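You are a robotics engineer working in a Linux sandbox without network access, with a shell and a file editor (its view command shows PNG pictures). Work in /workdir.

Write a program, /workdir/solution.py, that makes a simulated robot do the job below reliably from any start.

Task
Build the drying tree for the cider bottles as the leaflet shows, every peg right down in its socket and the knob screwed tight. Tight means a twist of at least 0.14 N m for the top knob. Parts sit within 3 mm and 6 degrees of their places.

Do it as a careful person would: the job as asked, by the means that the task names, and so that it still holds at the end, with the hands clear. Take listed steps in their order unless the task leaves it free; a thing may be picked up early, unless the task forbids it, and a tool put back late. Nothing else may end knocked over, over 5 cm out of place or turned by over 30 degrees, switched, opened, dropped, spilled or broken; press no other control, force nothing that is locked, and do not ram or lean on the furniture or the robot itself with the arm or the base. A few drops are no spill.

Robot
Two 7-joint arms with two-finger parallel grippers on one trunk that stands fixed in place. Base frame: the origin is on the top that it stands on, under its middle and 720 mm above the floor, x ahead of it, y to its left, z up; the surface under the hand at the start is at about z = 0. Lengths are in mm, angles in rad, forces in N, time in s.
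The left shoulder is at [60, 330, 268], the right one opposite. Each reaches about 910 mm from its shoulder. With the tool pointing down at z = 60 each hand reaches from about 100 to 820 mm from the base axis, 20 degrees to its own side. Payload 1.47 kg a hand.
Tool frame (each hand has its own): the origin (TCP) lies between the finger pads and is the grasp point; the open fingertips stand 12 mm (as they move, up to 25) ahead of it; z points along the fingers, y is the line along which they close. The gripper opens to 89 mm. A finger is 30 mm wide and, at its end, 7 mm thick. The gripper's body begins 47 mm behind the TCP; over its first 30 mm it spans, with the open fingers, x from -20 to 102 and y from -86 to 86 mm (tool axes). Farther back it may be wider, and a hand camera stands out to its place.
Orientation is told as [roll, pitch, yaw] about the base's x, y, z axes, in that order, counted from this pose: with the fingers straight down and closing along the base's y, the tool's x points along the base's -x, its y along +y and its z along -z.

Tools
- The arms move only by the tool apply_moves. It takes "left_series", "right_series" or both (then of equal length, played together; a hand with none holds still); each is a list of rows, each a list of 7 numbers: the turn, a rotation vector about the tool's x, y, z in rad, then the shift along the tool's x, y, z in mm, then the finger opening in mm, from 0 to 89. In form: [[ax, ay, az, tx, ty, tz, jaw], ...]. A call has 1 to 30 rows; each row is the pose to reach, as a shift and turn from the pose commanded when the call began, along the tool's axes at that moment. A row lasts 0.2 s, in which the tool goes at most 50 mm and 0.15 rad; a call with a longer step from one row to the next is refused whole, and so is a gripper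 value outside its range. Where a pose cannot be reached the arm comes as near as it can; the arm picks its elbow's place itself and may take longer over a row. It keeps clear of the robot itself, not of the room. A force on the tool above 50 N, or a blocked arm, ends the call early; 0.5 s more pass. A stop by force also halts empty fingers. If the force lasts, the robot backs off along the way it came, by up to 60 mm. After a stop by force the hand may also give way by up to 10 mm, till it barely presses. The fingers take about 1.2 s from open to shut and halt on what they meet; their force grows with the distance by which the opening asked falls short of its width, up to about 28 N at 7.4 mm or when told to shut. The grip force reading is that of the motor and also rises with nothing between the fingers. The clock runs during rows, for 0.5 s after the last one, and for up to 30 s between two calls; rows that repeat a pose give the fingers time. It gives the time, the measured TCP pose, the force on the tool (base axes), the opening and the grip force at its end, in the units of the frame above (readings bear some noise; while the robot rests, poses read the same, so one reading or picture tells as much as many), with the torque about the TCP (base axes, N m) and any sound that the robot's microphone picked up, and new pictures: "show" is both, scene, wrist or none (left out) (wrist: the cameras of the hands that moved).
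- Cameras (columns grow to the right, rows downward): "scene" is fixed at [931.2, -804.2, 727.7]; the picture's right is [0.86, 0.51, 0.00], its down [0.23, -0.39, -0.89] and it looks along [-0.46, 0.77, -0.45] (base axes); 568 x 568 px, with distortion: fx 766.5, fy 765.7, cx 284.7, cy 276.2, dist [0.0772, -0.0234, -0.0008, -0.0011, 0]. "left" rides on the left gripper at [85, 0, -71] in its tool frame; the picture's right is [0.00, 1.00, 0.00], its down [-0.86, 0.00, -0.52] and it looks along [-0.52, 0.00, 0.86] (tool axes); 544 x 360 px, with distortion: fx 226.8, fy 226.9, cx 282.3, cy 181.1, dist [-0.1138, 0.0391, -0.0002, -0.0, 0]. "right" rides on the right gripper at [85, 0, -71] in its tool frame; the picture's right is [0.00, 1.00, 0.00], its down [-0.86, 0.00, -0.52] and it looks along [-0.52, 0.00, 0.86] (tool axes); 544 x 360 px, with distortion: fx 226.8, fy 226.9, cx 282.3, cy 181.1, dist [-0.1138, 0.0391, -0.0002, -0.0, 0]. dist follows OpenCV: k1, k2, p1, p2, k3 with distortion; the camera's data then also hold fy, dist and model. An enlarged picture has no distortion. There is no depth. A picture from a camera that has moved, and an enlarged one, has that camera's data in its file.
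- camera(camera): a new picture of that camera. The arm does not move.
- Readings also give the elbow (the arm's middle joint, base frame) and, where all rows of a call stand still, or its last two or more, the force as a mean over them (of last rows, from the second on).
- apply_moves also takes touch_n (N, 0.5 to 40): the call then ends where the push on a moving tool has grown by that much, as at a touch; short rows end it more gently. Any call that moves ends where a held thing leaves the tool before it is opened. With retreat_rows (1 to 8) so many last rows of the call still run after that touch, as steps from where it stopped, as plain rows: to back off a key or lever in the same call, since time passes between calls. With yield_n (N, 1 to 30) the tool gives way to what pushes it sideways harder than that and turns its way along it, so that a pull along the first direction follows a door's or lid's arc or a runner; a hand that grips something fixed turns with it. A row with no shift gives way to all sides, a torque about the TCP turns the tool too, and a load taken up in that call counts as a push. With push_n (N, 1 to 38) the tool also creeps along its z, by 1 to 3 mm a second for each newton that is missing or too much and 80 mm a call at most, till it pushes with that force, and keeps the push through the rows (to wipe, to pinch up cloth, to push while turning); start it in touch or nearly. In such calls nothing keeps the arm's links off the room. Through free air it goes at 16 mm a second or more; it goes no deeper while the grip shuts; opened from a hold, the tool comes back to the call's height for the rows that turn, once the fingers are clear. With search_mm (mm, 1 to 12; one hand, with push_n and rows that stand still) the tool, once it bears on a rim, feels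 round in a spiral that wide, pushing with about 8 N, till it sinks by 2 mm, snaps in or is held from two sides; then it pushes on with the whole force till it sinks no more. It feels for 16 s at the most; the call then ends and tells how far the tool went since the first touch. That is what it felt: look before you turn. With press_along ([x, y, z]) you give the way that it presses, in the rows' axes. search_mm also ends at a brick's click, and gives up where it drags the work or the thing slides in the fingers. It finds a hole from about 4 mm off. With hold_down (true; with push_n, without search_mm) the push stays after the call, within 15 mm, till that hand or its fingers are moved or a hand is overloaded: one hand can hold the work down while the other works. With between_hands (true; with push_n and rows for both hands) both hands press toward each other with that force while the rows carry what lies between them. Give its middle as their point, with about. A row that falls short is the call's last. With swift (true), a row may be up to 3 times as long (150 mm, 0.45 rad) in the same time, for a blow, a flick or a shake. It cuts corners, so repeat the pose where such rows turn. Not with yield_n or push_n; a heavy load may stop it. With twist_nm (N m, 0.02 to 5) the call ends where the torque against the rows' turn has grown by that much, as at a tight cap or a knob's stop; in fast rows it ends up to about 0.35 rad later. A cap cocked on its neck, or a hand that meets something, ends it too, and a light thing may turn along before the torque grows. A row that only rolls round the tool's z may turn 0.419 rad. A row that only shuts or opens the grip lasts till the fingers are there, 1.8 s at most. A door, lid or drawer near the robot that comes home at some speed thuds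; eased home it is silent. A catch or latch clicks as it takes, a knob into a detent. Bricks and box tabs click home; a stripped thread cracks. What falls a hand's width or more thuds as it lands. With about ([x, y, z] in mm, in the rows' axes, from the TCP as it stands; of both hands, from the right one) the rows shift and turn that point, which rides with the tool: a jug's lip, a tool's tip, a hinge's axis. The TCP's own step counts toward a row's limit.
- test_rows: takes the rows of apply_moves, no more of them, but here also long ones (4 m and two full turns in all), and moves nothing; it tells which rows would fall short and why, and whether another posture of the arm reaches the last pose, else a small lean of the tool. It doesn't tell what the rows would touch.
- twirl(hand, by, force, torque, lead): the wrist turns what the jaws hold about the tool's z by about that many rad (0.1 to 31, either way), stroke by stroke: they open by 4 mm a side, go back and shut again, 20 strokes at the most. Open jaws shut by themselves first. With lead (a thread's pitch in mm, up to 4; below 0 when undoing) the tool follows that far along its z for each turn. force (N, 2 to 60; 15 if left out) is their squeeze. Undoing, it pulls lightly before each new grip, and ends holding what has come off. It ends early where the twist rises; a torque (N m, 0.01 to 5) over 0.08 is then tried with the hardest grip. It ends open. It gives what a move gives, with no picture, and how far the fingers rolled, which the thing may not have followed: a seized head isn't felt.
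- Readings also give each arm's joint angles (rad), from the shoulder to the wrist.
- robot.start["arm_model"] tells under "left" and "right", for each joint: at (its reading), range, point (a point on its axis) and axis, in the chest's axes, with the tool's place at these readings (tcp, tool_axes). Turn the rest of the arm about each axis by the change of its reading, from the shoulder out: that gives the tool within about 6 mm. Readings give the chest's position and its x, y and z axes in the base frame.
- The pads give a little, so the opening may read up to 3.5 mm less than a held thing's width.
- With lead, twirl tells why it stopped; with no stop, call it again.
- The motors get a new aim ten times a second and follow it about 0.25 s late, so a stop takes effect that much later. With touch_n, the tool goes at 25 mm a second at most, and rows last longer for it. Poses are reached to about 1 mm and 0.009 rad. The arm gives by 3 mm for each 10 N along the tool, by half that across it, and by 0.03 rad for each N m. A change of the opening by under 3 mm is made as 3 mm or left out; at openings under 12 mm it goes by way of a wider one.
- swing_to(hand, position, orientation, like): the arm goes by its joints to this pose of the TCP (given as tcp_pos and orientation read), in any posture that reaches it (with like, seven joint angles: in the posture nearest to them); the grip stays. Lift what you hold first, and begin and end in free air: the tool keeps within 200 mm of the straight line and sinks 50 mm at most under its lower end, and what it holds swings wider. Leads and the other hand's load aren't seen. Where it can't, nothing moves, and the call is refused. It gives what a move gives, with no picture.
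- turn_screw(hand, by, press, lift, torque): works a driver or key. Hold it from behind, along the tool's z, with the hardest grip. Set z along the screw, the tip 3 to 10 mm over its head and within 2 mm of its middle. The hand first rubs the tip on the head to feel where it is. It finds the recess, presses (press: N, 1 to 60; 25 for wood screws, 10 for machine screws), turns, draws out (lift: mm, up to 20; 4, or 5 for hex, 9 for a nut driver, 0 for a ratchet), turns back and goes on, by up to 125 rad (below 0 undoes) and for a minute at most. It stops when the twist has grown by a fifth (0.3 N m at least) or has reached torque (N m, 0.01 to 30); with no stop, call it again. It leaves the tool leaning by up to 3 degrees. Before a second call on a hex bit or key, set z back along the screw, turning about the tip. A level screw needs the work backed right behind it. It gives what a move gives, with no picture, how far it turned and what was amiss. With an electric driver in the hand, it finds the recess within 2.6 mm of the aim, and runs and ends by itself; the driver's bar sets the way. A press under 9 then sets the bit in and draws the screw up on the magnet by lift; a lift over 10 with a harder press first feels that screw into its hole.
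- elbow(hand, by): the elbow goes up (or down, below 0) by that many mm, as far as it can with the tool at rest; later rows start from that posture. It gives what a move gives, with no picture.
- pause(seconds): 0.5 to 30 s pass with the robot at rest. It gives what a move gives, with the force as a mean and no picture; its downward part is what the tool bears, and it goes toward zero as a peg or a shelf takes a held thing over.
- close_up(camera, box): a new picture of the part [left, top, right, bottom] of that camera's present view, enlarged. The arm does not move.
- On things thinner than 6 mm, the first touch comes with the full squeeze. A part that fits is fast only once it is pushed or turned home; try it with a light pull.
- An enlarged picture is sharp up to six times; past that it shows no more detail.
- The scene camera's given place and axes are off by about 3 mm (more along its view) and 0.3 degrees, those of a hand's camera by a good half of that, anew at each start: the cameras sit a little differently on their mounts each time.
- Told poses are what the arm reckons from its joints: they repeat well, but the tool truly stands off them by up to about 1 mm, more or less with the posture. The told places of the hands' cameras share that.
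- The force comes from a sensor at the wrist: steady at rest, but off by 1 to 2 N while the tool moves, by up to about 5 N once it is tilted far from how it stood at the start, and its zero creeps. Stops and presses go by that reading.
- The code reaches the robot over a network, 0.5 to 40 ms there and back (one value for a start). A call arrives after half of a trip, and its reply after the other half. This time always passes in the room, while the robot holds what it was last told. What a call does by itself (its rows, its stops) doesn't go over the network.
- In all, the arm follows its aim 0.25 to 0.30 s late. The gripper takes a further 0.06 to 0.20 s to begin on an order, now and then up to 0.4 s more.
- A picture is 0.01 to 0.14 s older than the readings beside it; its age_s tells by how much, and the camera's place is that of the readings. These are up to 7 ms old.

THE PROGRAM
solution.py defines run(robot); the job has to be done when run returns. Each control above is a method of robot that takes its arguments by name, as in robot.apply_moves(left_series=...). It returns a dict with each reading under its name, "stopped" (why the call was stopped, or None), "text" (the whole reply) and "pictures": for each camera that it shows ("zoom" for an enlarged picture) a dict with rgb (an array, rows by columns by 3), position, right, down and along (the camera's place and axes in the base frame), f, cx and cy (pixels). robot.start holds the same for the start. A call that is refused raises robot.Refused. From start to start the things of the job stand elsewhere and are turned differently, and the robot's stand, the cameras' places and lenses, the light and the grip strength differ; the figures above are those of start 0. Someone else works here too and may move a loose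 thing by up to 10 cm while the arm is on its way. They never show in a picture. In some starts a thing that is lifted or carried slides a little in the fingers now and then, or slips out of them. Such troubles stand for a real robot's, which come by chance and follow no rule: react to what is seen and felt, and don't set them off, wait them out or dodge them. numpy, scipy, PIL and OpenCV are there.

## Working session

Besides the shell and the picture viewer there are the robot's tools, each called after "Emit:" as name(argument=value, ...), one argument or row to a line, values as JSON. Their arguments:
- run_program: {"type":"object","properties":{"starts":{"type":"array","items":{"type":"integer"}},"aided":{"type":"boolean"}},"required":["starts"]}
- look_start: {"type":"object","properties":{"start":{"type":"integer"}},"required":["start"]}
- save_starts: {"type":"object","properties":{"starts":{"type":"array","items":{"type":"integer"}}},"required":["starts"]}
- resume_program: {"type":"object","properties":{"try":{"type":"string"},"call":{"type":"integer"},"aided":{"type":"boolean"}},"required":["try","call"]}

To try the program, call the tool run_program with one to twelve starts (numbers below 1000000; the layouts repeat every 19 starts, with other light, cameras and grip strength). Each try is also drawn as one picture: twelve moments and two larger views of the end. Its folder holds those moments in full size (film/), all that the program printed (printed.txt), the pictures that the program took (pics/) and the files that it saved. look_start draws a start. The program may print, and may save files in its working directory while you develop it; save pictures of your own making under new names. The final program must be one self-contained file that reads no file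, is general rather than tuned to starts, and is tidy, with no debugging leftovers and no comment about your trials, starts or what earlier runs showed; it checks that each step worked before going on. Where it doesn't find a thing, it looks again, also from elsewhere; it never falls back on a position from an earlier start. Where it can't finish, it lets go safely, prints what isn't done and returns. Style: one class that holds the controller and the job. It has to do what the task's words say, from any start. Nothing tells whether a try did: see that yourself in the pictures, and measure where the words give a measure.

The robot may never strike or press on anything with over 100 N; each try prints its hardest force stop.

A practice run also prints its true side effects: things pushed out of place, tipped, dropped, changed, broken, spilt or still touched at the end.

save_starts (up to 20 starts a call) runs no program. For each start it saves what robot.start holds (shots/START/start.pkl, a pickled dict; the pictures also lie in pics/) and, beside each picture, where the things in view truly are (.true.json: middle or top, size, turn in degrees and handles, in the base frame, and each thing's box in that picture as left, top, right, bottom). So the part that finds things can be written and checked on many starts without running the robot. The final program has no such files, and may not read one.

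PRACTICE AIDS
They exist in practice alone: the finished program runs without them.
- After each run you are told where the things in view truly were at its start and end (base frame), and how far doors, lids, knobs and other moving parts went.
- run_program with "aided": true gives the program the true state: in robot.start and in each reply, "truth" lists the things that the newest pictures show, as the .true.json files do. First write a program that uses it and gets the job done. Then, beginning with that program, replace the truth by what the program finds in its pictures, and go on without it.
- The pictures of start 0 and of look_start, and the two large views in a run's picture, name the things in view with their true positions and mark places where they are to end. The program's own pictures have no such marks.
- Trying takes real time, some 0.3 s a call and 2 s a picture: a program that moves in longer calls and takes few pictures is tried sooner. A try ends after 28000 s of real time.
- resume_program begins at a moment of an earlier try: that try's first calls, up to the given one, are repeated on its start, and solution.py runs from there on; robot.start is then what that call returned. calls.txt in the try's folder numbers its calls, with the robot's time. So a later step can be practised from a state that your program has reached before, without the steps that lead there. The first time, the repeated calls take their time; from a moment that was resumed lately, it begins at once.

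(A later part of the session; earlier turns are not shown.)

```bash
cd /workdir && wc -l src/*.py && cat src/a_head.py src/b_shapes.py src/c_class.py
```

```text
  147 src/a_head.py
  311 src/b_shapes.py
  121 src/c_class.py
  132 src/c_kin.py
  122 src/d_move.py
  228 src/e_see.py
  364 src/f_job.py
    4 src/z_run.py
 1429 total
"""Builds the bottle drying tree: red tier, six pegs, green tier, knob, six more pegs.

Lengths are in mm and angles in rad. A pose is a 4 x 4 matrix in the base frame. Each part has its
origin in the middle of its foot and its z along its axis. Parts are found by their colour and
measured by fitting their edges in enlarged pictures; a held part is lined up with its seat by
measuring both with the same camera.
"""
from itertools import product

import cv2
import numpy as np
from scipy.optimize import linear_sum_assignment
from scipy.spatial.transform import Rotation

HANDS = ("left", "right")
X, Y, Z = np.eye(3)
DOWN = np.diag([-1.0, 1.0, -1.0])  # tool axes at orientation [0, 0, 0]
SIXTH = np.pi / 3
NO_WAY = 1e3  # the cost of what can't be reached

# The parts.
HUB_TOP, HEX_H, TIER_H, STUD_H = 50.0, 20.0, 115.0, 10.0
SOCKET_TILT, MOUTH_R, MOUTH_Z, SOCKET_DEPTH = np.radians(35), 45.85, 45.0, 28.0
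PEG_L, PEG_END_R = 120.0, 4.25
RACK_TOP = 29.0
RACK_HOLES = [(x, y, 6.0) for x in (-52, 0, 52) for y in (-26, 26)]
SPIGOT_PLAY = 0.06  # how far a tier can turn either way on its spigot
THREAD_PITCH = 1.5

# The hand as balls (x, y, z, radius) in the tool frame, without the fingers.
HAND_BALLS = [(0, y, z, r) for y in (-24, 24) for z, r in ((-72, 29), (-118, 36))] + [
    (92, 0, -82, 24), (58, 0, -108, 14), (-36, 0, -98, 25), (0, 0, -168, 48), (0, 0, -238, 50)]
FINGER_ENDS = [(-15, 0, 23), (15, 0, 23)]  # the corners of the fingers as they grip
PALM = 46.3  # from the TCP back to the gripper's body
SELF_MARGIN = 13.0  # the least that the robot keeps between a hand and an arm
ARM_GIVE = 0.7  # at the most, in mm for each newton
# The robot's own mast and its clamp as capsules (end, end, radius).
MAST = [((0, 10, 100), (-165, 10, 700), 30), ((-165, 10, 700), (-150, 10, 830), 45),
        ((-110, 5, 105), (45, 5, 105), 28), ((0, 0, 0), (0, 0, 50), 58)]


# ---------------------------------------------------------------------- geometry

def unit(v):
    v = np.asarray(v, float)
    return v / np.maximum(np.linalg.norm(v, axis=-1, keepdims=True), 1e-12)


def turn(rotvec):
    return Rotation.from_rotvec(rotvec).as_matrix()


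def frame(at=(0, 0, 0), axes=np.eye(3)):
    pose = np.eye(4)
    pose[:3, :3], pose[:3, 3] = axes, at
    return pose


def upright(at, yaw):
    return frame(at, turn(Z * yaw))


def nudge(move):
    """The pose for a shift and a rotation vector."""
    return frame(move[:3], turn(move[3:]))


def place(pose, points):
    return np.asarray(points, float) @ pose[:3, :3].T + pose[:3, 3]


def inverse(pose):
    return frame(-pose[:3, :3].T @ pose[:3, 3], pose[:3, :3].T)


def shifted(pose, by):
    """The pose shifted along the base's axes."""
    return frame(pose[:3, 3] + by, pose[:3, :3])


def ahead(pose, mm):
    """The pose shifted along its own z."""
    return pose @ frame(Z * mm)


def rolled(pose, angle):
    """The pose turned about its own z."""
    return pose @ upright((0, 0, 0), angle)


def wrap(angle, period=2 * np.pi):
    return (angle + period / 2) % period - period / 2


def yaw_of(pose):
    return np.arctan2(pose[1, 0], pose[0, 0])


def tilt_of(pose):
    return np.arccos(np.clip(pose[2, 2], -1, 1))


def distance(pose, other):
    return np.linalg.norm(pose[:3, 3] - other[:3, 3])


def lattice(*ranges):
    return np.stack(np.meshgrid(*ranges, indexing="ij"), -1).astype(float)


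def gap_to_capsules(points, capsules):
    """Distance of each point from the nearest of the capsules (end, end, radius)."""
    if not capsules:
        return np.full(points.shape[:-1], 1e3)
    a, b, r = (np.array(column, np.float32) for column in zip(*capsules))
    flat, along = points.reshape(-1, 3).astype(np.float32), b - a
    length2 = (along ** 2).sum(1) + 1e-6
    reach = flat @ along.T - (a * along).sum(1)
    t = np.clip(reach / length2, 0, 1)
    to_a = (flat ** 2).sum(1)[:, None] - 2 * flat @ a.T + (a ** 2).sum(1)
    gaps = np.sqrt(np.maximum(to_a - t * (2 * reach - t * length2), 0)) - r
    return gaps.min(1).reshape(points.shape[:-1])


def hidden(points, eye, cylinders):
    """Which points lie behind one of the cylinders (end, end, radius), as seen from the eye."""
    a, b, r = (np.array(column, float) for column in zip(*cylinders))
    height, axis = np.linalg.norm(b - a, axis=1), unit(b - a)
    ray, start = unit(eye - points), points[:, None] - a
    start_z, ray_z = (start * axis).sum(2), ray @ axis.T + 1e-9
    slope = np.maximum(1 - ray_z ** 2, 1e-9)
    half = (start * ray[:, None]).sum(2) - start_z * ray_z
    root2 = half ** 2 - slope * ((start ** 2).sum(2) - start_z ** 2 - r ** 2)
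    root, ends = np.sqrt(np.maximum(root2, 0)), np.sort([-start_z / ray_z, (height - start_z) / ray_z], 0)
    enters = np.maximum(np.maximum((-half - root) / slope, ends[0]), 1.0)
    leaves = np.minimum(np.minimum((root - half) / slope, ends[1]), np.linalg.norm(eye - points, axis=1)[:, None])
    return ((root2 > 0) & (leaves > enters)).any(1)


def placed(pose, capsules):
    return [(place(pose, a), place(pose, b), r) for a, b, r in capsules]


def socket_seat(k):
    """Pose of a peg that is right down in socket k, in its tier's frame."""
    return ahead(upright((0, 0, 0), k * SIXTH) @ frame((MOUTH_R, 0, MOUTH_Z), turn(Y * SOCKET_TILT)), -SOCKET_DEPTH)


# ---------------------------------------------------------------------- shapes
# A shape has sharp edges (points and their directions), rods whose outlines show, solids that hide
# what lies behind them, a hull of capsules for the arms to avoid, and points inside and outside
# its coloured body. Its yaw repeats after the period.

def ring(radius, z, count, pose=np.eye(4)):
    angle = np.arange(count) * 2 * np.pi / count
    out = np.stack([np.cos(angle), np.sin(angle), 0 * angle], 1)
    return np.stack([place(pose, radius * out + z * Z), np.cross(Z, out) @ pose[:3, :3].T], 1)


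def stroke(a, b, count):
    points = a + (np.arange(count)[:, None] + 0.5) / count * (b - a)
    return np.stack([points, np.tile(unit(b - a), (count, 1))], 1)


def loop(corners, count):
    corners = np.array(corners, float)
    return np.vstack([stroke(a, b, count) for a, b in zip(corners, np.roll(corners, -1, 0))])


def polygon(radius, z, sides, count):
    return loop(ring(radius, z, sides)[:, 0], count)


def hexagon(foot):
    """Edges of the hexagonal spigot that a tier sits on."""
    return [polygon(10.4, foot + HEX_H, 6, 4), polygon(12.7, foot + HEX_H - 3, 6, 4), polygon(12.7, foot, 6, 3)]


def shape(edges, rods=(), solids=(), hull=(), inside=(), outside=(), period=0.0):
    edges = np.vstack(edges)
    body = np.vstack([end + ring(r, 0, 6, frame(axes=Rotation.align_vectors([np.subtract(b, a)], [Z])[0].as_matrix()))[:, 0]
                      for a, b, r in solids for end in np.linspace(a, b, 3)])
    return dict(edges=edges, rods=list(rods), solids=list(solids), hull=list(hull), period=period, body=body,
                inside=np.array(inside), outside=np.array(outside), size=np.linalg.norm(edges[:, 0, :2], axis=1).max())


def tier_shape(top_edges, top_r, top_h):
    mouths = [ahead(socket_seat(k), SOCKET_DEPTH) for k in range(6)]

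    def sockets(start, end, radius):
        return [capsule for mouth in mouths for capsule in placed(mouth, [(Z * start, Z * end, radius)])]

    top = (Z * TIER_H, Z * (TIER_H + top_h - 3), top_r)
    return shape([ring(20, TIER_H, 20), ring(21, TIER_H - 1, 20), ring(21, 0.5, 24), *top_edges]
                 + [ring(r, 0, 16, mouth) for mouth in mouths for r in (9.8, 7.65)],
                 rods=[(Z * 45, Z * 112, 21), *sockets(-22, -1, 9.7)],
                 solids=[(Z, Z * (TIER_H - 1), 20.6), top, *sockets(-45, -0.3, 9.4)],
                 hull=[(Z * 21, Z * (TIER_H - 10), 22), top, *sockets(-30, -4, 11)],
                 inside=[*ring(14, 20, 4)[:, 0], *ring(14, 65, 4)[:, 0], *ring(14, 105, 4)[:, 0], *ring(30, 30, 6)[:, 0]],
                 outside=ring(80, 30, 16)[:, 0], period=SIXTH)


def box(half_x, half_y, z):
    return [(half_x * i, half_y * j, z) for i, j in ((1, 1), (-1, 1), (-1, -1), (1, -1))]


HUB_EDGES = [ring(21, HUB_TOP, 24), ring(33.9, 8, 32), ring(21, 22, 16)]
HUB_SOLIDS = [(Z, Z * (HUB_TOP - 0.3), 20.6), (Z * HUB_TOP, Z * (HUB_TOP + HEX_H - 3), 10.8)]
RIM = ring(123, 16, 12)[:, 0]
SHAPES = {
    "dish": shape([*HUB_EDGES, ring(110.3, 7.7, 64), ring(119.2, 25.5, 64)], solids=HUB_SOLIDS,
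                  hull=[(Z * 10, Z * 50, 22), *((a, b, 13) for a, b in zip(RIM, np.roll(RIM, 1, 0)))],
                  inside=[*ring(60, 24, 8)[:, 0], *ring(110, 24, 24)[:, 0]], outside=ring(135, 24, 24)[:, 0]),
    "hub": shape([*HUB_EDGES, *hexagon(HUB_TOP)], solids=HUB_SOLIDS, period=SIXTH),
    "red": tier_shape(hexagon(TIER_H), 10.8, HEX_H),
    "green": tier_shape([], 4.5, STUD_H + 3),
    "knob": shape([polygon(14, 36, 12, 3), polygon(19, 31, 12, 4), polygon(19, 17, 12, 4), ring(13, 0, 32),
                   ring(5.3, 0, 16)], rods=[(Z, Z * 12, 13), (Z * 17, Z * 31, 18.7)],
                  solids=[(Z * 17.3, Z * 30.7, 18), (Z * 0.3, Z * 35.7, 12.7)], hull=[(Z * 18, Z * 20, 21)],
                  inside=[*ring(12, 30, 8)[:, 0], Z * 30, Z * 15], outside=ring(42, 15, 12)[:, 0], period=SIXTH / 2),
    "rack": shape([loop(box(75, 48, RACK_TOP), 24), loop(box(75, 48, 0), 12)]
                  + [ring(7.3, RACK_TOP, 12, frame((x, y, 0))) for x, y, _ in RACK_HOLES],
                  solids=[((-74, y, 15), (74, y, 15), 14.5) for y in (-33, -11, 11, 33)],
                  hull=[((-64, y, 15), (64, y, 15), 17) for y in (-33, 0, 33)],
                  inside=lattice((-68, -26, 26, 68), (-41, 0, 41), (RACK_TOP,)).reshape(-1, 3),
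                  outside=loop(box(95, 68, 15), 6)[:, 0], period=np.pi),
    "peg": shape([ring(6, 2, 28), ring(PEG_END_R, PEG_L, 28)], rods=[(Z * 2, Z * (PEG_L - 2), 6)],
                 solids=[(Z * 2, Z * (PEG_L - 2), 5.8), (Z * 0.1, Z * (PEG_L - 0.1), 4.1)],
                 hull=[(Z * 5, Z * (PEG_L - 5), 6)]),
}
# Colours against the table's, as logarithms: red over green, blue over green, lightness and its spread.
COLOURS = {"dish": (-0.32, 0.36, -0.4, 1.2), "red": (1.28, -0.08, -1.0, 1.2), "green": (-0.72, -0.45, -1.2, 1.2),
           "rack": (0.14, -0.28, 0.1, 0.5)}


def kind_of(name):
    return name.split()[0]


def shape_of(name):
    return SHAPES[kind_of(name)]


def outline(view, form, pose):
    """The edge points of a shape that can be seen in a view, and their directions."""
    local_eye, edges = place(inverse(pose), view["eye"]), [form["edges"]]
    for a, b, radius in form["rods"]:
        axis = unit(b - a)
        toward = local_eye - a - axis * ((local_eye - a) @ axis)
        near = min(radius / np.linalg.norm(toward), 0.99)
        for side in (-1, 1):
            out = radius * (near * unit(toward) + side * np.sqrt(1 - near ** 2) * np.cross(axis, unit(toward)))
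            edges.append(stroke(a + out, b + out, int(np.linalg.norm(b - a) / 6) + 1))
    edges = np.vstack(edges)
    points, directions = place(pose, edges[:, 0]), edges[:, 1] @ pose[:3, :3].T
    seen = ~hidden(points, view["eye"], view["screens"] + placed(pose, form["solids"]))
    return points[seen], directions[seen]


# ---------------------------------------------------------------------- pictures

CELL = 5.0
GROUND = lattice(np.arange(-100, 1000, CELL), np.arange(-1000, 1000, CELL), (0,))[:, :, 0]


def seen_from(view, pose):
    return dict(view, pose=pose, eye=pose[:3, 3])


def project(view, points):
    """Pixels of the points; those that lie outside the lens's field get pixels far off the picture."""
    local = (points - view["eye"]) @ view["pose"][:3, :3]
    flat = local[..., :2] / np.maximum(local[..., 2:], 1e-3)
    r2 = np.minimum((flat ** 2).sum(-1, keepdims=True), 4.0)
    return np.clip(flat * (1 + view["dist"][0] * r2 + view["dist"][1] * r2 ** 2) * view["f"] + view["c"], -1e4, 1e4)


def in_picture(view, pixels, margin=3):
    return ((pixels > margin) & (pixels < np.array(view["image"].shape[1::-1]) - 1 - margin)).all(-1)


def sample(image, pixels, border=cv2.BORDER_CONSTANT):
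    return cv2.remap(image, pixels.astype(np.float32), None, cv2.INTER_LINEAR, borderMode=border)


def pixel_normals(view, points, directions):
    pixels = project(view, points)
    along = unit(project(view, points + 0.1 * directions) - pixels)
    return pixels, along[:, ::-1] * (-1, 1)


def table_colour(view):
    pixels = project(view, GROUND[::4, ::4])
    return np.median(sample(view["image"], pixels)[in_picture(view, pixels)], 0)


def colour_match(view, kind, glint=5):
    """How well each pixel matches the colour of a kind of part, from 0 to 1. Glints so many pixels wide are filled."""
    tone = np.log((view["image"] + 0.05) / (view["table"] + 0.05))
    red, blue, light = tone[..., 0] - tone[..., 1], tone[..., 2] - tone[..., 1], tone.mean(2)
    if kind == "knob":
        match = np.clip(-2.5 * light - 0.8, 0, 1) * np.clip(2.5 - 7 * np.hypot(red, blue - 0.08), 0, 1)
    else:
        its_red, its_blue, its_light, spread = COLOURS[kind]
        strength = its_red ** 2 + its_blue ** 2
        along, across = (red * its_red + blue * its_blue) / strength, (red * its_blue - blue * its_red) / strength
        match = np.clip(2.5 * along - 3.5 * abs(across) - 0.5, 0, 1) * np.exp(-((light - its_light) / spread) ** 4)
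    return cv2.morphologyEx(match, cv2.MORPH_CLOSE, np.ones((glint, glint)))


def likely_places(view, kind):
    """Poses on the table, best first, at which the picture has a patch of a part's colour and size."""
    form, match = SHAPES[kind], colour_match(view, kind)
    points = np.vstack([form["inside"], form["outside"]])
    weights = np.r_[np.full(len(form["inside"]), 1 / len(form["inside"])),
                    np.full(len(form["outside"]), -1 / len(form["outside"]))]
    layers = {z: sample(match, project(view, GROUND + z * Z)) for z in set(points[:, 2])}
    yaws = np.arange(0, np.pi, np.pi / 18) if form["period"] > SIXTH else [0.0]
    scores = np.array([cv2.blur(sum(
        weight * np.roll(layers[z], (-round(x / CELL), -round(y / CELL)), (0, 1))
        for weight, (x, y, _), z in zip(weights, points @ turn(Z * yaw).T, points[:, 2])), (3, 3)) for yaw in yaws])
    while scores.max() > 0.42:
        k, i, j = np.unravel_index(scores.argmax(), scores.shape)
        yield upright(GROUND[i, j], yaws[k])
        scores[:, np.linalg.norm(GROUND - GROUND[i, j], axis=2) < 40 + form["size"]] = 0


def edge_maps(view, slack):
    """For eight directions: how strong an edge lies within slack pixels of each pixel."""
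    tone = np.sqrt(view["image"] + 0.01)
    dx, dy = cv2.Sobel(tone, -1, 1, 0) / 8, cv2.Sobel(tone, -1, 0, 1) / 8
    xx, xy, yy = (dx * dx).sum(2), (dx * dy).sum(2), (dy * dy).sum(2)
    across = [np.sqrt(np.maximum(xx * c * c + 2 * xy * c * s + yy * s * s, 0)).astype(np.float32)
              for c, s in ring(1, 0, 16)[:8, 0, :2]]
    near = cv2.getStructuringElement(cv2.MORPH_ELLIPSE, (2 * int(slack) + 1,) * 2)
    edges = [np.maximum(across[k] - 1.5 * across[k - 4], 0) for k in range(8)]
    return np.array([cv2.GaussianBlur(cv2.dilate(e / (e + 0.012), near), (0, 0), 0.5 + slack / 2) for e in edges])


def best_pose(view, form, poses, step, shifts=np.zeros((1, 3))):
    """Of the poses, each with all the shifts, the one whose outline lies on the strongest edges."""
    maps = edge_maps(view, 0.5 * step * pixels_per_mm(view, poses[0]))
    best, best_score = poses[0], 0.0
    for pose in poses:
        points, directions = outline(view, form, pose)
        pixels, normals = pixel_normals(view, points, directions)
        bins = np.round(np.arctan2(normals[:, 1], normals[:, 0]) * 8 / np.pi).astype(int) % 8
        pixels = project(view, points + shifts[:, None])
        column, row = np.moveaxis(np.round(np.clip(pixels, 0, np.array(maps.shape[:0:-1]) - 1)).astype(int), 2, 0)
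        scores = (maps[bins, row, column] * in_picture(view, pixels)).sum(1) / (len(points) + 10)
        if scores.max() > best_score:
            best, best_score = shifted(pose, shifts[scores.argmax()]), scores.max()
    return best


def pixels_per_mm(view, pose):
    return view["f"][0] / np.linalg.norm(place(pose, Z * 40) - view["eye"])


def edge_offsets(view, pixels, normals, reach):
    """How far along its normal each pixel is from the nearest clear edge, or NaN."""
    offsets = np.arange(-reach - 1, reach + 1.1, 0.5)
    across = pixels[:, None] + normals[:, None] * offsets[:, None]
    profile = sum(sample(view["image"], across + aside * normals[:, None, ::-1] * (1, -1), cv2.BORDER_REPLICATE)
                  for aside in (-1.5, 0, 1.5)) / 3
    slope = np.linalg.norm(profile[:, 2:] - profile[:, :-2], axis=2)
    before, here, after = slope[:, :-2], slope[:, 1:-1], slope[:, 2:]
    clear = (here >= before) & (here > after) & (here > 0.024 * np.sqrt(profile[:, 2:-2].mean(2) + 0.01))
    worth = clear * np.sqrt(here) * np.exp(-(offsets[2:-2] / reach) ** 2)
    peak = offsets[2:-2] + 0.25 * (before - after) / np.minimum(before - 2 * here + after, -1e-9)
    return np.where(worth.max(1) > 0, peak[np.arange(len(pixels)), worth.argmax(1)], np.nan)


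def edge_equations(view, form, pose, anchors, reach):
    """Compares an outline with the picture's edges.

    Returns how far each point is from an edge, its weight, and how it moves for a shift and a turn
    about the axes of each anchor.
    """
    points, directions = outline(view, form, pose)
    pixels, normals = pixel_normals(view, points, directions)
    shown = in_picture(view, pixels)
    points, pixels, normals = points[shown], pixels[shown], normals[shown]
    offsets = np.nan_to_num(edge_offsets(view, pixels, normals, reach), nan=1e3) if shown.any() else np.zeros(0)
    ways = [way for anchor in anchors for way in (
        *anchor[:3, :3].T, *(np.cross(axis, points - anchor[:3, 3]) for axis in anchor[:3, :3].T))]
    jacobian = np.array([((project(view, points + 1e-3 * way) - pixels) * normals).sum(1) / 1e-3 for way in ways])
    return offsets, (1 + (3 * offsets / reach) ** 2) ** -2, jacobian


def refined(move, spread, offsets, weights, jacobian):
    """One step of least squares for a move that is expected to be about as small as the spread."""
    stiffness, weighted = np.array(spread, float) ** -2, jacobian * weights
    return move + np.linalg.solve(weighted @ jacobian.T + np.diag(stiffness), weighted @ offsets - stiffness * move)


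def share_on_edges(offsets):
    return (abs(offsets) < 1.2).sum() / max(len(offsets) + 5, 40)


def fit(views, form, pose, anchor, spread, step):
    """Moves a pose about the anchor till its outline lies on the edges. Also returns the share of it that does."""
    move, first = np.zeros(6), max(3.0, 1.5 * step * pixels_per_mm(views[0], pose))
    for reach in [*np.geomspace(first, 2.5, 6), 2.5, 2.5]:
        moved = anchor @ nudge(move) @ inverse(anchor) @ pose
        offsets, weights, jacobian = map(np.hstack, zip(*(
            edge_equations(view, form, moved, [anchor], reach) for view in views)))
        move = refined(move, spread, offsets, weights, jacobian)
    return moved, share_on_edges(offsets)


def fit_mount(views, form, pose):
    """The error of a camera's told pose, from views of one standing part, and the worst view's share on edges."""
    move, spread = np.zeros(12), (2, 2, 2, 0.004, 0.004, 0.004, 9, 9, 0.4, 0.002, 0.002, 1e-4)
    for reach in [*np.geomspace(12, 2.5, 6), 2.5, 2.5]:
        mount, moved = inverse(nudge(move[:6])), pose @ nudge(move[6:])
        offsets, weights, jacobians = zip(*(
            edge_equations(seen_from(view, view["pose"] @ mount), form, moved, [view["pose"], pose], reach)
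            for view in views))
        move = refined(move, spread, np.hstack(offsets), np.hstack(weights) / 4, np.hstack(jacobians))
    return mount, min(map(share_on_edges, offsets))


def colour_guesses(views, kind, near, dice):
    """Poses near a point that have wandered till the part's body lies within its colour in all the views."""
    body = SHAPES[kind]["body"]
    middle, size = body.mean(0), np.ptp(body[:, 2])

    def softened(view, mm):
        scale = pixels_per_mm(view, frame(near))
        return cv2.blur(colour_match(view, kind, int(6 * scale) + 1), (int(mm * scale) + 1,) * 2)

    def worth(at, axes):
        points = np.einsum("nij,kj->nki", axes, body - middle) + at[:, None]
        inside = sum(sample(match, project(view, points)).mean(1) for view, match in zip(views, matches))
        return inside + 0.03 * np.minimum(points[..., 2].min(1), 0)

    at, axes = near + dice.normal(size=(300, 3)) * 20, turn(dice.normal(size=(300, 3)) * 3)
    for stride, keep in ((0.4, 300), (0.2, 250), (0.1, 200), (0.05, 150), (0.025, 100)):
        matches = [softened(view, stride * size) for view in views]
        best = np.argsort(-worth(at, axes))[:keep]
        at, axes, score = at[best], axes[best], worth(at[best], axes[best])
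        for _ in range(30):
            moves = dice.normal(size=(keep, 6)) * stride * dice.uniform(0.2, 1, (keep, 1))
            new_at, new_axes = at + 0.6 * size * moves[:, :3], turn(2 * moves[:, 3:]) @ axes
            new_score = worth(new_at, new_axes)
            better = new_score > score
            at[better], axes[better], score[better] = new_at[better], new_axes[better], new_score[better]
    return [frame(point - its_axes @ middle, its_axes) for point, its_axes in zip(at, axes)]


def fit_fallen(views, kind, near, dice):
    """Pose of a part that lies anyhow near a point, and the share of its outline that is on edges."""
    form, fits = SHAPES[kind], [(pose, 0.0) for pose in colour_guesses(views, kind, near, dice)]
    for keep in (100, 25, 10, 5, 3, 2):
        fits = sorted((fit(views, form, pose, pose @ frame(form["body"].mean(0)), (4, 4, 4, 0.2, 0.2, 0.2), 3.0)
                       for pose, _ in fits[:keep]), key=lambda found: -found[1])
    return fits[0]

# ---------------------------------------------------------------------- grips

THINGS = ("dish", "red", "green", "knob", "rack 0", "rack 1")
PEGS = [f"peg {i}" for i in range(12)]
ROLLS = np.arange(12) * np.pi / 6
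TILTS = (0.0, -0.3, 0.3, -0.6, 0.6, -0.8)  # between the tool and a part's axis, for when a straight grip is out of reach
# For each kind of part: the TCP's height on it, its width there and the opening to come with.
GRIPS = {"red": (95, 42, 89), "green": (95, 42, 89), "knob": (33, 36.7, 70), "peg": (105, 12, 36)}
# For a fallen part: the heights on it at which it may be taken, and the tilt at which it lies still.
FALLEN = {"red": ((85, 105), 2.0), "green": ((85, 105), 1.92), "knob": ((24,), np.pi / 2)}
LEANS = np.linspace(-1.05, 1.05, 15)  # of the tool, from the vertical
# What each part goes on, and its pose there.
SEATS = {"red": ("dish", upright(Z * HUB_TOP, SIXTH / 2)), "green": ("red", upright(Z * TIER_H, SIXTH / 2)),
         "knob": ("green", frame(Z * TIER_H))}
# How far above its seat a part first meets what it goes on.
ENTRY = {"red": HEX_H, "green": HEX_H, "knob": STUD_H, "peg": SOCKET_DEPTH}
STROKE = 2.6  # of the wrist on the knob; a longer one would draw the elbow outward
KNOB_TORQUE = 0.22  # N m
# Where a hand looks when something is missing.
SURVEY = [(250, -100, 0), (550, 250, 0), (300, 100, 0), (300, 600, 0), (500, -200, 0), (750, 450, 0), (650, 0, 0),
          (250, -450, 0)]
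VANTAGES = [(-50, 0), (50, 0), (-20, -130), (-20, 130), (0, -260), (0, 260)]  # of the tool from what it looks at


def grip_on(name, tilt, roll=0.0):
    """Pose of the tool that grips a part, in the part's frame. The knob is taken by its flats."""
    return upright(Z * GRIPS[kind_of(name)][0], roll + np.pi / 12 * (name == "knob")) @ frame(axes=turn(Y * tilt) @ DOWN)


def fallen_grips(name, pose):
    """Heights on a fallen part and tool poses to grip it there, with the fingers level and clear of the floor."""
    axis, floor = pose[:3, 2], max(0.0, place(pose, SHAPES[name]["body"])[:, 2].min())
    rolls = ROLLS if abs(axis[2]) > 0.99 else ROLLS[::3] if name == "knob" else ROLLS[::6]
    for height, roll, lean in product(FALLEN[name][0], rolls + np.arctan2(axis[1], axis[0]), LEANS):
        tool = ahead(frame(place(pose, Z * height), turn(Z * roll) @ turn(Y * lean) @ DOWN), -10)
        yield height, shifted(tool, Z * max(0.0, floor + 3 - place(tool, FINGER_ENDS)[:, 2].min()))


def grip_tilt(grip):
    """The tilt of a tool pose against the z of the frame that it is given in."""
    return np.arctan2(grip[2, 0], -grip[2, 2])


def poised(name, seat):
    """Pose of a part that is held ready over its seat."""
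    return shifted(ahead(seat, ENTRY[kind_of(name)] + 8), 26 * Z)


def palm_on_peg(tilt, roll):
    """Pose of the tool whose palm lies on a peg's top, in the peg's frame."""
    top = (PEG_L - GRIPS["peg"][0]) * np.cos(tilt) + PEG_END_R * abs(np.sin(tilt))
    return ahead(grip_on("peg", tilt, roll), PALM - top)


class BottleTree:
    """The controller and the job. A step that fails raises RuntimeError and is then tried afresh."""

    def __init__(self, robot):
        self.robot, self.state = robot, dict(robot.start)
        self.jaw = dict.fromkeys(HANDS, 89.0)
        self.arms = {hand: self.read_arm(hand) for hand in HANDS}
        self.mount = {camera: np.eye(4) for camera in (*HANDS, "scene")}  # errors of the cameras' told poses
        self.lens = {hand: (self.view(hand, robot.start["pictures"][hand]), self.pose(hand)) for hand in HANDS}
        self.missing = list(THINGS)
        # Each part's holder (the table, a hand or another part) and its pose on that holder.
        self.parts = {name: ("table", frame(Z * -5000)) for name in self.missing}
        self.parts.update({peg: (f"rack {i // 6}", frame(RACK_HOLES[i % 6])) for i, peg in enumerate(PEGS)})
        self.ground = {}  # where each part was last seen on the table
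        self.upset = False  # once something has fallen, a missing tier or knob may lie anyhow
        self.fallen = set()  # those that are known not to stand on the table
        self.at_work = None
        self.way_out = None  # the free pose from which the hand at work went in
        self.shunned = []  # such poses from which something went wrong
        self.proud = None  # a peg in its socket that may not be right down yet
        self.dice = np.random.default_rng(0)

    # ------------------------------------------------------------------ where things are

    def where(self, name):
        if name == "table":
            return np.eye(4)
        if name in HANDS:
            return self.pose(name)
        holder, local = self.parts[name]
        return self.where(holder) @ local

    def note(self, name, pose, holder=None):
        holder = holder or self.parts[name][0]
        self.parts[name] = holder, inverse(self.where(holder)) @ pose

    def lowest(self, name):
        """The part at the bottom of the stack that this one is in."""
        holder = self.parts[name][0]
        return self.lowest(holder) if holder in self.parts else name

    def on(self, holder):
        return [name for name in self.parts if self.parts[name][0] == holder]

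    def capsules(self, which, skip):
        """The hulls or the solids of all parts but those to skip."""
        return [capsule for name in self.parts if name not in skip
                for capsule in placed(self.where(name), shape_of(name)[which])]

    def clear_ground(self):
        """Strips of table, from the dish to the other parts, on which nothing unknown stands.

        For fallen parts more room is needed. The leaflet is behind the racks, so the tiers' side of them is added.
        """
        if "dish" not in self.ground:
            return []
        flat = {name: pose[:3, 3] * (1, 1, 0) for name, pose in self.ground.items()}
        strips = [(flat["dish"], flat["dish"], 130)] + [
            (flat["dish"], point * (1, 1, 0), 60) for name, pose in self.ground.items()
            for point in place(pose, RACK_HOLES if kind_of(name) == "rack" else [(0, 0, 0)])]
        if self.upset and all(name in flat for name in THINGS):
            a, b = flat["rack 0"], flat["rack 1"]
            front = unit(np.cross(Z, b - a))
            front *= 220 * np.sign(front @ (flat["red"] + flat["green"] + flat["knob"] - 3 * a))
            strips.append((a + front + (a - b) / 4, b + front + (b - a) / 4, 220))
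        return strips
```

```bash
cd /workdir && cat src/c_kin.py src/d_move.py
```

```text
    # ------------------------------------------------------------------ arm model

    def read_arm(self, hand):
        """Joint axes and a hull of balls for one arm, in the base frame at its first readings."""
        model = self.robot.start["arm_model"][hand]
        chest = frame(self.state["chest position"], np.array(self.state["chest axes"]).T)
        point, axis = place(chest, model["point"]), unit(np.array(model["axis"]) @ chest[:3, :3].T)
        tool = chest @ frame(model["tcp"], Rotation.from_matrix(np.transpose(model["tool_axes"])).as_matrix())
        shoulder, elbow, wrist, side = point[0], point[3], point[5], np.sign(axis[0, 2])
        bend, bulge = wrist + axis[4] * ((elbow - wrist) @ axis[4]), shoulder + 60 * side * axis[1]
        chains = [(0, shoulder * (1, 1, 0), shoulder, 50, 6),
                  (2, bulge, bulge + 0.3 * (point[2] - shoulder), 52, 2),
                  (3, (shoulder + point[2]) / 2, point[2], 54, 3),
                  (3, elbow - 55 * axis[3], elbow + 55 * axis[3], 52, 3),
                  (4, bend, (bend + 3 * wrist) / 4, 50, 5),
                  (5, wrist - 30 * axis[5], wrist + 30 * axis[5], 50, 2)]
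        balls = [(link, p, r) for link, a, b, r, n in chains for p in np.linspace(a, b, n)]
        return dict(at=np.array(model["at"]), limits=np.array(model["range"]), point=point, axis=axis,
                    tool=tool, side=side, link=np.array([b[0] for b in balls]),
                    centre=np.array([b[1] for b in balls]), radius=np.array([b[2] for b in balls], float))

    def links(self, hand, joints):
        """For n postures: how each link has moved from the model's posture, n x 8 x 4 x 4."""
        arm = self.arms[hand]
        angles = np.atleast_2d(joints) - arm["at"]
        moved = np.tile(np.eye(4), (len(angles), 8, 1, 1))
        for i in range(7):
            step = np.tile(np.eye(4), (len(angles), 1, 1))
            step[:, :3, :3] = turn(angles[:, i, None] * arm["axis"][i])
            step[:, :3, 3] = arm["point"][i] - step[:, :3, :3] @ arm["point"][i]
            moved[:, i + 1] = moved[:, i] @ step
        return moved

    def tool_at(self, hand, joints):
        return self.links(hand, joints)[:, 7] @ self.arms[hand]["tool"]

    def solve(self, hand, poses, joints, rounds=25):
        """Postures near the given ones that reach the poses, and which of them do."""
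        arm, joints = self.arms[hand], np.array(joints, float)
        for _ in range(rounds):
            moved = self.links(hand, joints)
            tool = moved[:, 7] @ arm["tool"]
            spin = Rotation.from_matrix(poses[:, :3, :3] @ tool[:, :3, :3].transpose(0, 2, 1)).as_rotvec()
            miss = np.hstack([(poses[:, :3, 3] - tool[:, :3, 3]) / 300, spin])
            axis = np.einsum("nkij,kj->nki", moved[:, :7, :3, :3], arm["axis"])
            point = np.einsum("nkij,kj->nki", moved[:, :7, :3, :3], arm["point"]) + moved[:, :7, :3, 3]
            jacobian = np.concatenate([np.cross(axis, tool[:, None, :3, 3] - point) / 300, axis], 2)
            inner = jacobian.transpose(0, 2, 1) @ jacobian + 2e-3 * np.eye(6)
            step = (jacobian @ np.linalg.solve(inner, miss[..., None]))[..., 0]
            joints += step / np.maximum(1, np.abs(step).max(1, keepdims=True) / 0.5)
            joints[:, :6] = np.clip(joints[:, :6], *arm["limits"][:6].T)
        return joints, np.linalg.norm(miss, axis=1) < 3e-3

    def hull(self, hand, joints, loaded=True):
        """Centres (n x m x 3) and radii of the balls round the arm, the hand, its fingers and its load."""
        arm, jaw, moved = self.arms[hand], self.jaw[hand], self.links(hand, joints)
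        load = [capsule for name in self.on(hand) if loaded
                for capsule in placed(self.parts[name][1], shape_of(name)["hull"])]
        if self.on(hand):
            jaw = self.state[hand + "_grip_width"]
        carried = np.array(HAND_BALLS + [ball for side in (-1, 1) for ball in (
            (0, side * (46 + 0.3 * jaw), -35 - 0.3 * jaw, 15), (0, side * (16 + jaw / 2), -22, 18),
            (-8, side * (6 + jaw / 2), 14 - jaw / 8, 12), (8, side * (6 + jaw / 2), 14 - jaw / 8, 12))] + [
            (*p, r + 2) for a, b, r in load for p in np.linspace(a, b, int(np.linalg.norm(b - a) / 22) + 2)], float)
        moved = moved[:, np.r_[arm["link"], np.full(len(carried), 7)]]
        centre = np.vstack([arm["centre"], place(arm["tool"], carried[:, :3])])
        return (np.einsum("nkij,kj->nki", moved[..., :3, :3], centre) + moved[..., :3, 3],
                np.r_[arm["radius"], carried[:, 3]])

    def balls(self, hand, joints=None):
        """The hull of an arm as capsules."""
        centres, radii = self.hull(hand, self.joints(hand) if joints is None else joints)
        return [(p, p, r) for centre in centres for p, r in zip(centre, radii)]

    def clearance(self, hand, joints, working=None, alone=False):
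        """Least room round the arm in each posture.

        The part it is working on doesn't count, and the fingers then need less room. Alone, only the
        other arm's column counts.
        """
        centre, radius = self.hull(hand, joints, not working)
        link = self.arms[hand]["link"]
        column, elbow, fingers = (link == 0).sum(), np.argmax(link == 4) - 3, len(link) + len(HAND_BALLS)
        other = [(a, b, r + SELF_MARGIN) for a, b, r in self.balls(HANDS[hand == "left"])]
        apart = gap_to_capsules(centre[:, column:], MAST + other[:column if alone else None]) - radius[column:]
        folded = np.linalg.norm(centre[:, len(link):, None] - centre[:, None, :elbow], axis=3)
        folded -= radius[:elbow] + SELF_MARGIN
        outer, upper = centre[:, elbow:], slice(column + 2, elbow)
        room = np.minimum(gap_to_capsules(outer, self.capsules("hull", [working, *self.on(hand)])),
                          self.room_over_table(outer)) - radius[elbow:]
        if working:
            room[:, fingers - elbow:] *= 3
        room = np.hstack([room, 3 * (self.room_over_table(centre[:, upper]) - radius[upper] + 10)])
        return np.minimum(np.minimum(apart.min(1), room.min(1)), (folded.min(2) - radius[len(link):]).min(1))

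    def room_over_table(self, points):
        """Room above the table. Away from the parts, where the leaflet may lean, it counts as filled."""
        height, aside = points[..., 2], gap_to_capsules(points * (1, 1, 0), self.clear_ground())
        return np.minimum(height, np.maximum(height - 280, 0.5 * height - 0.87 * aside + 25))

    def strain(self, hand, joints):
        """Cost of postures: near a limit, with a straight wrist or elbow, or with the elbow swung out."""
        arm = self.arms[hand]
        spare = np.minimum(joints - arm["limits"][:, 0], arm["limits"][:, 1] - joints)
        cost = (np.maximum(0, 0.6 - spare) ** 2).sum(1) * 12 + NO_WAY * (spare.min(1) < 0.1)
        cost += 12 * np.maximum(0, 0.6 - joints[:, 5]) ** 2 + 12 * np.maximum(0, 0.8 - joints[:, 3]) ** 2
        return cost + 0.4 * joints[:, 2] ** 2 + 0.3 * joints[:, 4] ** 2 + 0.05 * joints[:, 6] ** 2

    def postures(self, hand, courses, working=None, alone=False):
        """For each course (a few poses passed in turn): its best postures and their cost."""
        arm, courses = self.arms[hand], np.array(courses)
        swivels = (-0.9, -0.4, 0, 0.4, 0.9)
        poses = np.repeat(courses, len(swivels), 0)
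        wrist = poses[:, 0, :3, 3] - 240 * poses[:, 0, :3, 2] - arm["point"][0]
        bearing, swivel = np.arctan2(wrist[:, 1], wrist[:, 0]), np.tile(swivels, len(courses))
        joints = np.tile([0, 0, 0, 1.7, 0, 1.3, 0], (len(poses), 1))
        joints[:, 0], joints[:, 2] = arm["side"] * (bearing + swivel), -arm["side"] * swivel
        joints[:, 6] = wrap(arm["side"] * (bearing - np.arctan2(poses[:, 0, 1, 0], poses[:, 0, 0, 0])))
        cost, passed = np.zeros(len(poses)), []
        for i in range(poses.shape[1]):
            joints, reached = self.solve(hand, poses[:, i], joints, 10 if i else 20)
            if i == 0:
                joints[:, 6] = wrap(joints[:, 6])
            room = self.clearance(hand, joints, working if i else None, alone)
            cramped = (np.maximum(0, 45 - room) / 20) ** 2 + (np.clip(18 - room, 0, 18) / 4) ** 2
            cost = np.maximum(cost, self.strain(hand, joints) + cramped + NO_WAY * (~reached | (room < 4)))
            passed.append(joints)
        for pose in self.shunned:
            cost += 30 * (np.linalg.norm((poses[:, 0] - pose) * (1, 1, 1, 0.005), axis=(1, 2)) < 0.25)
        best = np.arange(len(courses)) * len(swivels) + cost.reshape(-1, len(swivels)).argmin(1)
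        return np.stack(passed, 1)[best], cost[best]

    # ------------------------------------------------------------------ moving

    def call(self, control, **arguments):
        reply = getattr(self.robot, control)(**arguments)
        self.state.update(reply)
        return reply

    def pose(self, hand):
        axes = Rotation.from_euler("xyz", self.state[hand + "_orientation"]).as_matrix() @ DOWN
        return frame(self.state[hand + "_tcp_pos"], axes)

    def joints(self, hand):
        return np.array(self.state[hand + "_joint angles"])

    def line(self, hand, goal, pace=30.0, settle=1, **options):
        """Goes straight to the goal at pace mm a row. Returns why it stopped early, or None."""
        step = inverse(self.pose(hand)) @ goal
        shift, spin = step[:3, 3], Rotation.from_matrix(step[:3, :3]).as_rotvec()
        count = int(np.clip(np.ceil(max(np.linalg.norm(shift) / pace, np.linalg.norm(spin) / 0.12)), 1, 30 - settle))
        shares = [*np.arange(1, count + 1) / count] + [1.0] * settle
        rows = [[*(share * spin).tolist(), *(share * shift).tolist(), float(self.jaw[hand])] for share in shares]
        stopped = self.call("apply_moves", **{hand + "_series": rows}, **options)["stopped"]
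        self.check_load(hand)
        return stopped

    def move(self, hand, goal, **options):
        """A straight move that has to get there. An arm that had given under a load takes a second go."""
        stopped = self.line(hand, goal, **options)
        if not stopped and distance(self.pose(hand), goal) > 2.5:
            stopped = self.line(hand, goal, **options)
        if stopped or distance(self.pose(hand), goal) > 8:
            raise RuntimeError(f"the {hand} hand did not get through ({stopped or 'out of reach'})")

    def set_jaw(self, hand, opening):
        """Opens or shuts the fingers and returns their opening."""
        self.jaw[hand] = opening
        self.call("apply_moves", **{hand + "_series": [[0.0] * 6 + [float(opening)]] * 2})
        return self.state[hand + "_grip_width"]

    def route(self, hand, goal):
        """Postures that lead to the goal posture with room all along the way, or None."""
        start, limits = self.joints(hand), self.arms[hand]["limits"]
        ends = self.clearance(hand, np.array([start, goal]))
        shares = np.linspace(0, 1, 13)[:, None]

        def flaws(routes):
            legs = routes[:, :-1, None] * (1 - shares) + routes[:, 1:, None] * shares
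            ways = legs.reshape(len(routes), -1, 7)
            room = self.clearance(hand, ways.reshape(-1, 7)).reshape(ways.shape[:2])
            gone = np.cumsum(np.linalg.norm(np.diff(ways, axis=1, prepend=ways[:, :1]), axis=2), 1)
            wanted = np.minimum(35, np.minimum(ends[0] - 4 + 25 * gone, ends[1] - 4 + 25 * (gone[:, -1:] - gone)))
            return np.maximum(0, wanted - room).max(1) + 0.5 * gone[:, -1], (wanted - room).max(1)

        routes, best_cost = np.linspace(start, goal, 4)[None], np.inf
        for attempt in range(10):
            cost, lack = flaws(routes)
            if cost.min() < best_cost:
                best, best_cost, best_lack = routes[cost.argmin()], cost.min(), lack[cost.argmin()]
            if best_lack <= 0:
                return best[1:] if attempt else best[-1:]
            routes = np.repeat(best[None], 24, 0)
            spread = self.dice.uniform(0.1, 1, (24, 1, 1)) * (0.4, 0.4, 0.2, 0.4, 0.3, 0.4, 0.5)
            routes[:, 1:3] += spread * (self.dice.normal(size=(24, 1, 7)) + 0.6 * self.dice.normal(size=(24, 2, 7)))
            routes[:, 1:3] = np.clip(routes[:, 1:3], limits[:, 0] + 0.15, limits[:, 1] - 0.15)
        return best[1:] if best_lack < 12 else None

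    def swing(self, hand, goal, joints, splits=3):
        """Goes by the joints to a posture; a way that the robot finds too curved is taken in halves."""
        angles = Rotation.from_matrix(goal[:3, :3] @ DOWN).as_euler("xyz")
        try:
            stopped = self.call("swing_to", hand=hand, position=goal[:3, 3].tolist(), orientation=angles.tolist(),
                                like=joints.tolist())["stopped"]
        except self.robot.Refused as refusal:
            if not splits:
                raise RuntimeError(f"the {hand} arm can't swing there ({refusal})") from refusal
            half = (self.joints(hand) + joints) / 2
            self.swing(hand, self.tool_at(hand, half)[0], half, splits - 1)
            self.swing(hand, goal, joints, splits - 1)
        else:
            self.check_load(hand)
            if stopped:
                raise RuntimeError(f"the {hand} arm was stopped ({stopped})")

    def travel(self, hand, courses, joints, cost):
        """Takes the hand through free air to the start of the cheapest course it finds a way to."""
        cost = cost + 0.1 * np.linalg.norm(joints[:, 0] - self.joints(hand), axis=1)
        for i in np.argsort(cost)[:4]:
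            route = self.route(hand, joints[i, 0]) if cost[i] < NO_WAY else None
            if route is not None:
                for via in route[:-1]:
                    self.swing(hand, self.tool_at(hand, via)[0], via)
                self.swing(hand, courses[i][0], route[-1])
                return i
        raise RuntimeError(f"the {hand} arm finds no free way")

    def make_way(self, hand, others):
        """Parks an arm high on its own side, with its shoulder turned clear of the other arm's balls."""
        arm, swivels = self.arms[hand], np.array([0, -1, 1, -2, 2, 2.6, -2.6])
        bearing = -arm["side"] * np.pi / 4
        at = arm["point"][0] * (1, 1, 0) + turn(Z * bearing) @ (340, 0, 420)
        courses = np.tile(frame(at, turn(Z * (bearing + np.pi)) @ DOWN), (len(swivels), 1, 1, 1))
        joints = np.tile([0, -0.3, 0, 1.9, 0, 1.6, 0], (len(swivels), 1))
        joints[:, 0], joints[:, 2] = arm["side"] * bearing + swivels, -swivels
        joints, reached = self.solve(hand, courses[:, 0], joints)
        centre, radius = self.hull(hand, np.vstack([joints, self.joints(hand)]))
        room = np.minimum((gap_to_capsules(centre, others) - radius)[:, (arm["link"] == 0).sum():].min(1), 55)
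        if self.at_work == hand or room[-1] < room.max() - 5:
            cost = 2 * abs(swivels) - room[:-1] + 2 * NO_WAY * (~reached | (self.clearance(hand, joints) < 20))
            self.travel(hand, courses, joints[:, None], cost)

    def approach(self, hand, courses, working=None, extra=0.0):
        """Takes the hand to the start of the best of the courses and returns which that is."""
        joints, cost = self.postures(hand, courses, working, alone=True)
        if cost.min() < NO_WAY:
            self.way_out = None
            self.make_way(HANDS[hand == "left"], self.balls(hand, joints[(cost + extra).argmin()]))
            self.at_work = hand
            joints, cost = self.postures(hand, courses, working)
        chosen = self.travel(hand, courses, joints, cost + extra)
        self.way_out = courses[chosen][0]
        return chosen
```

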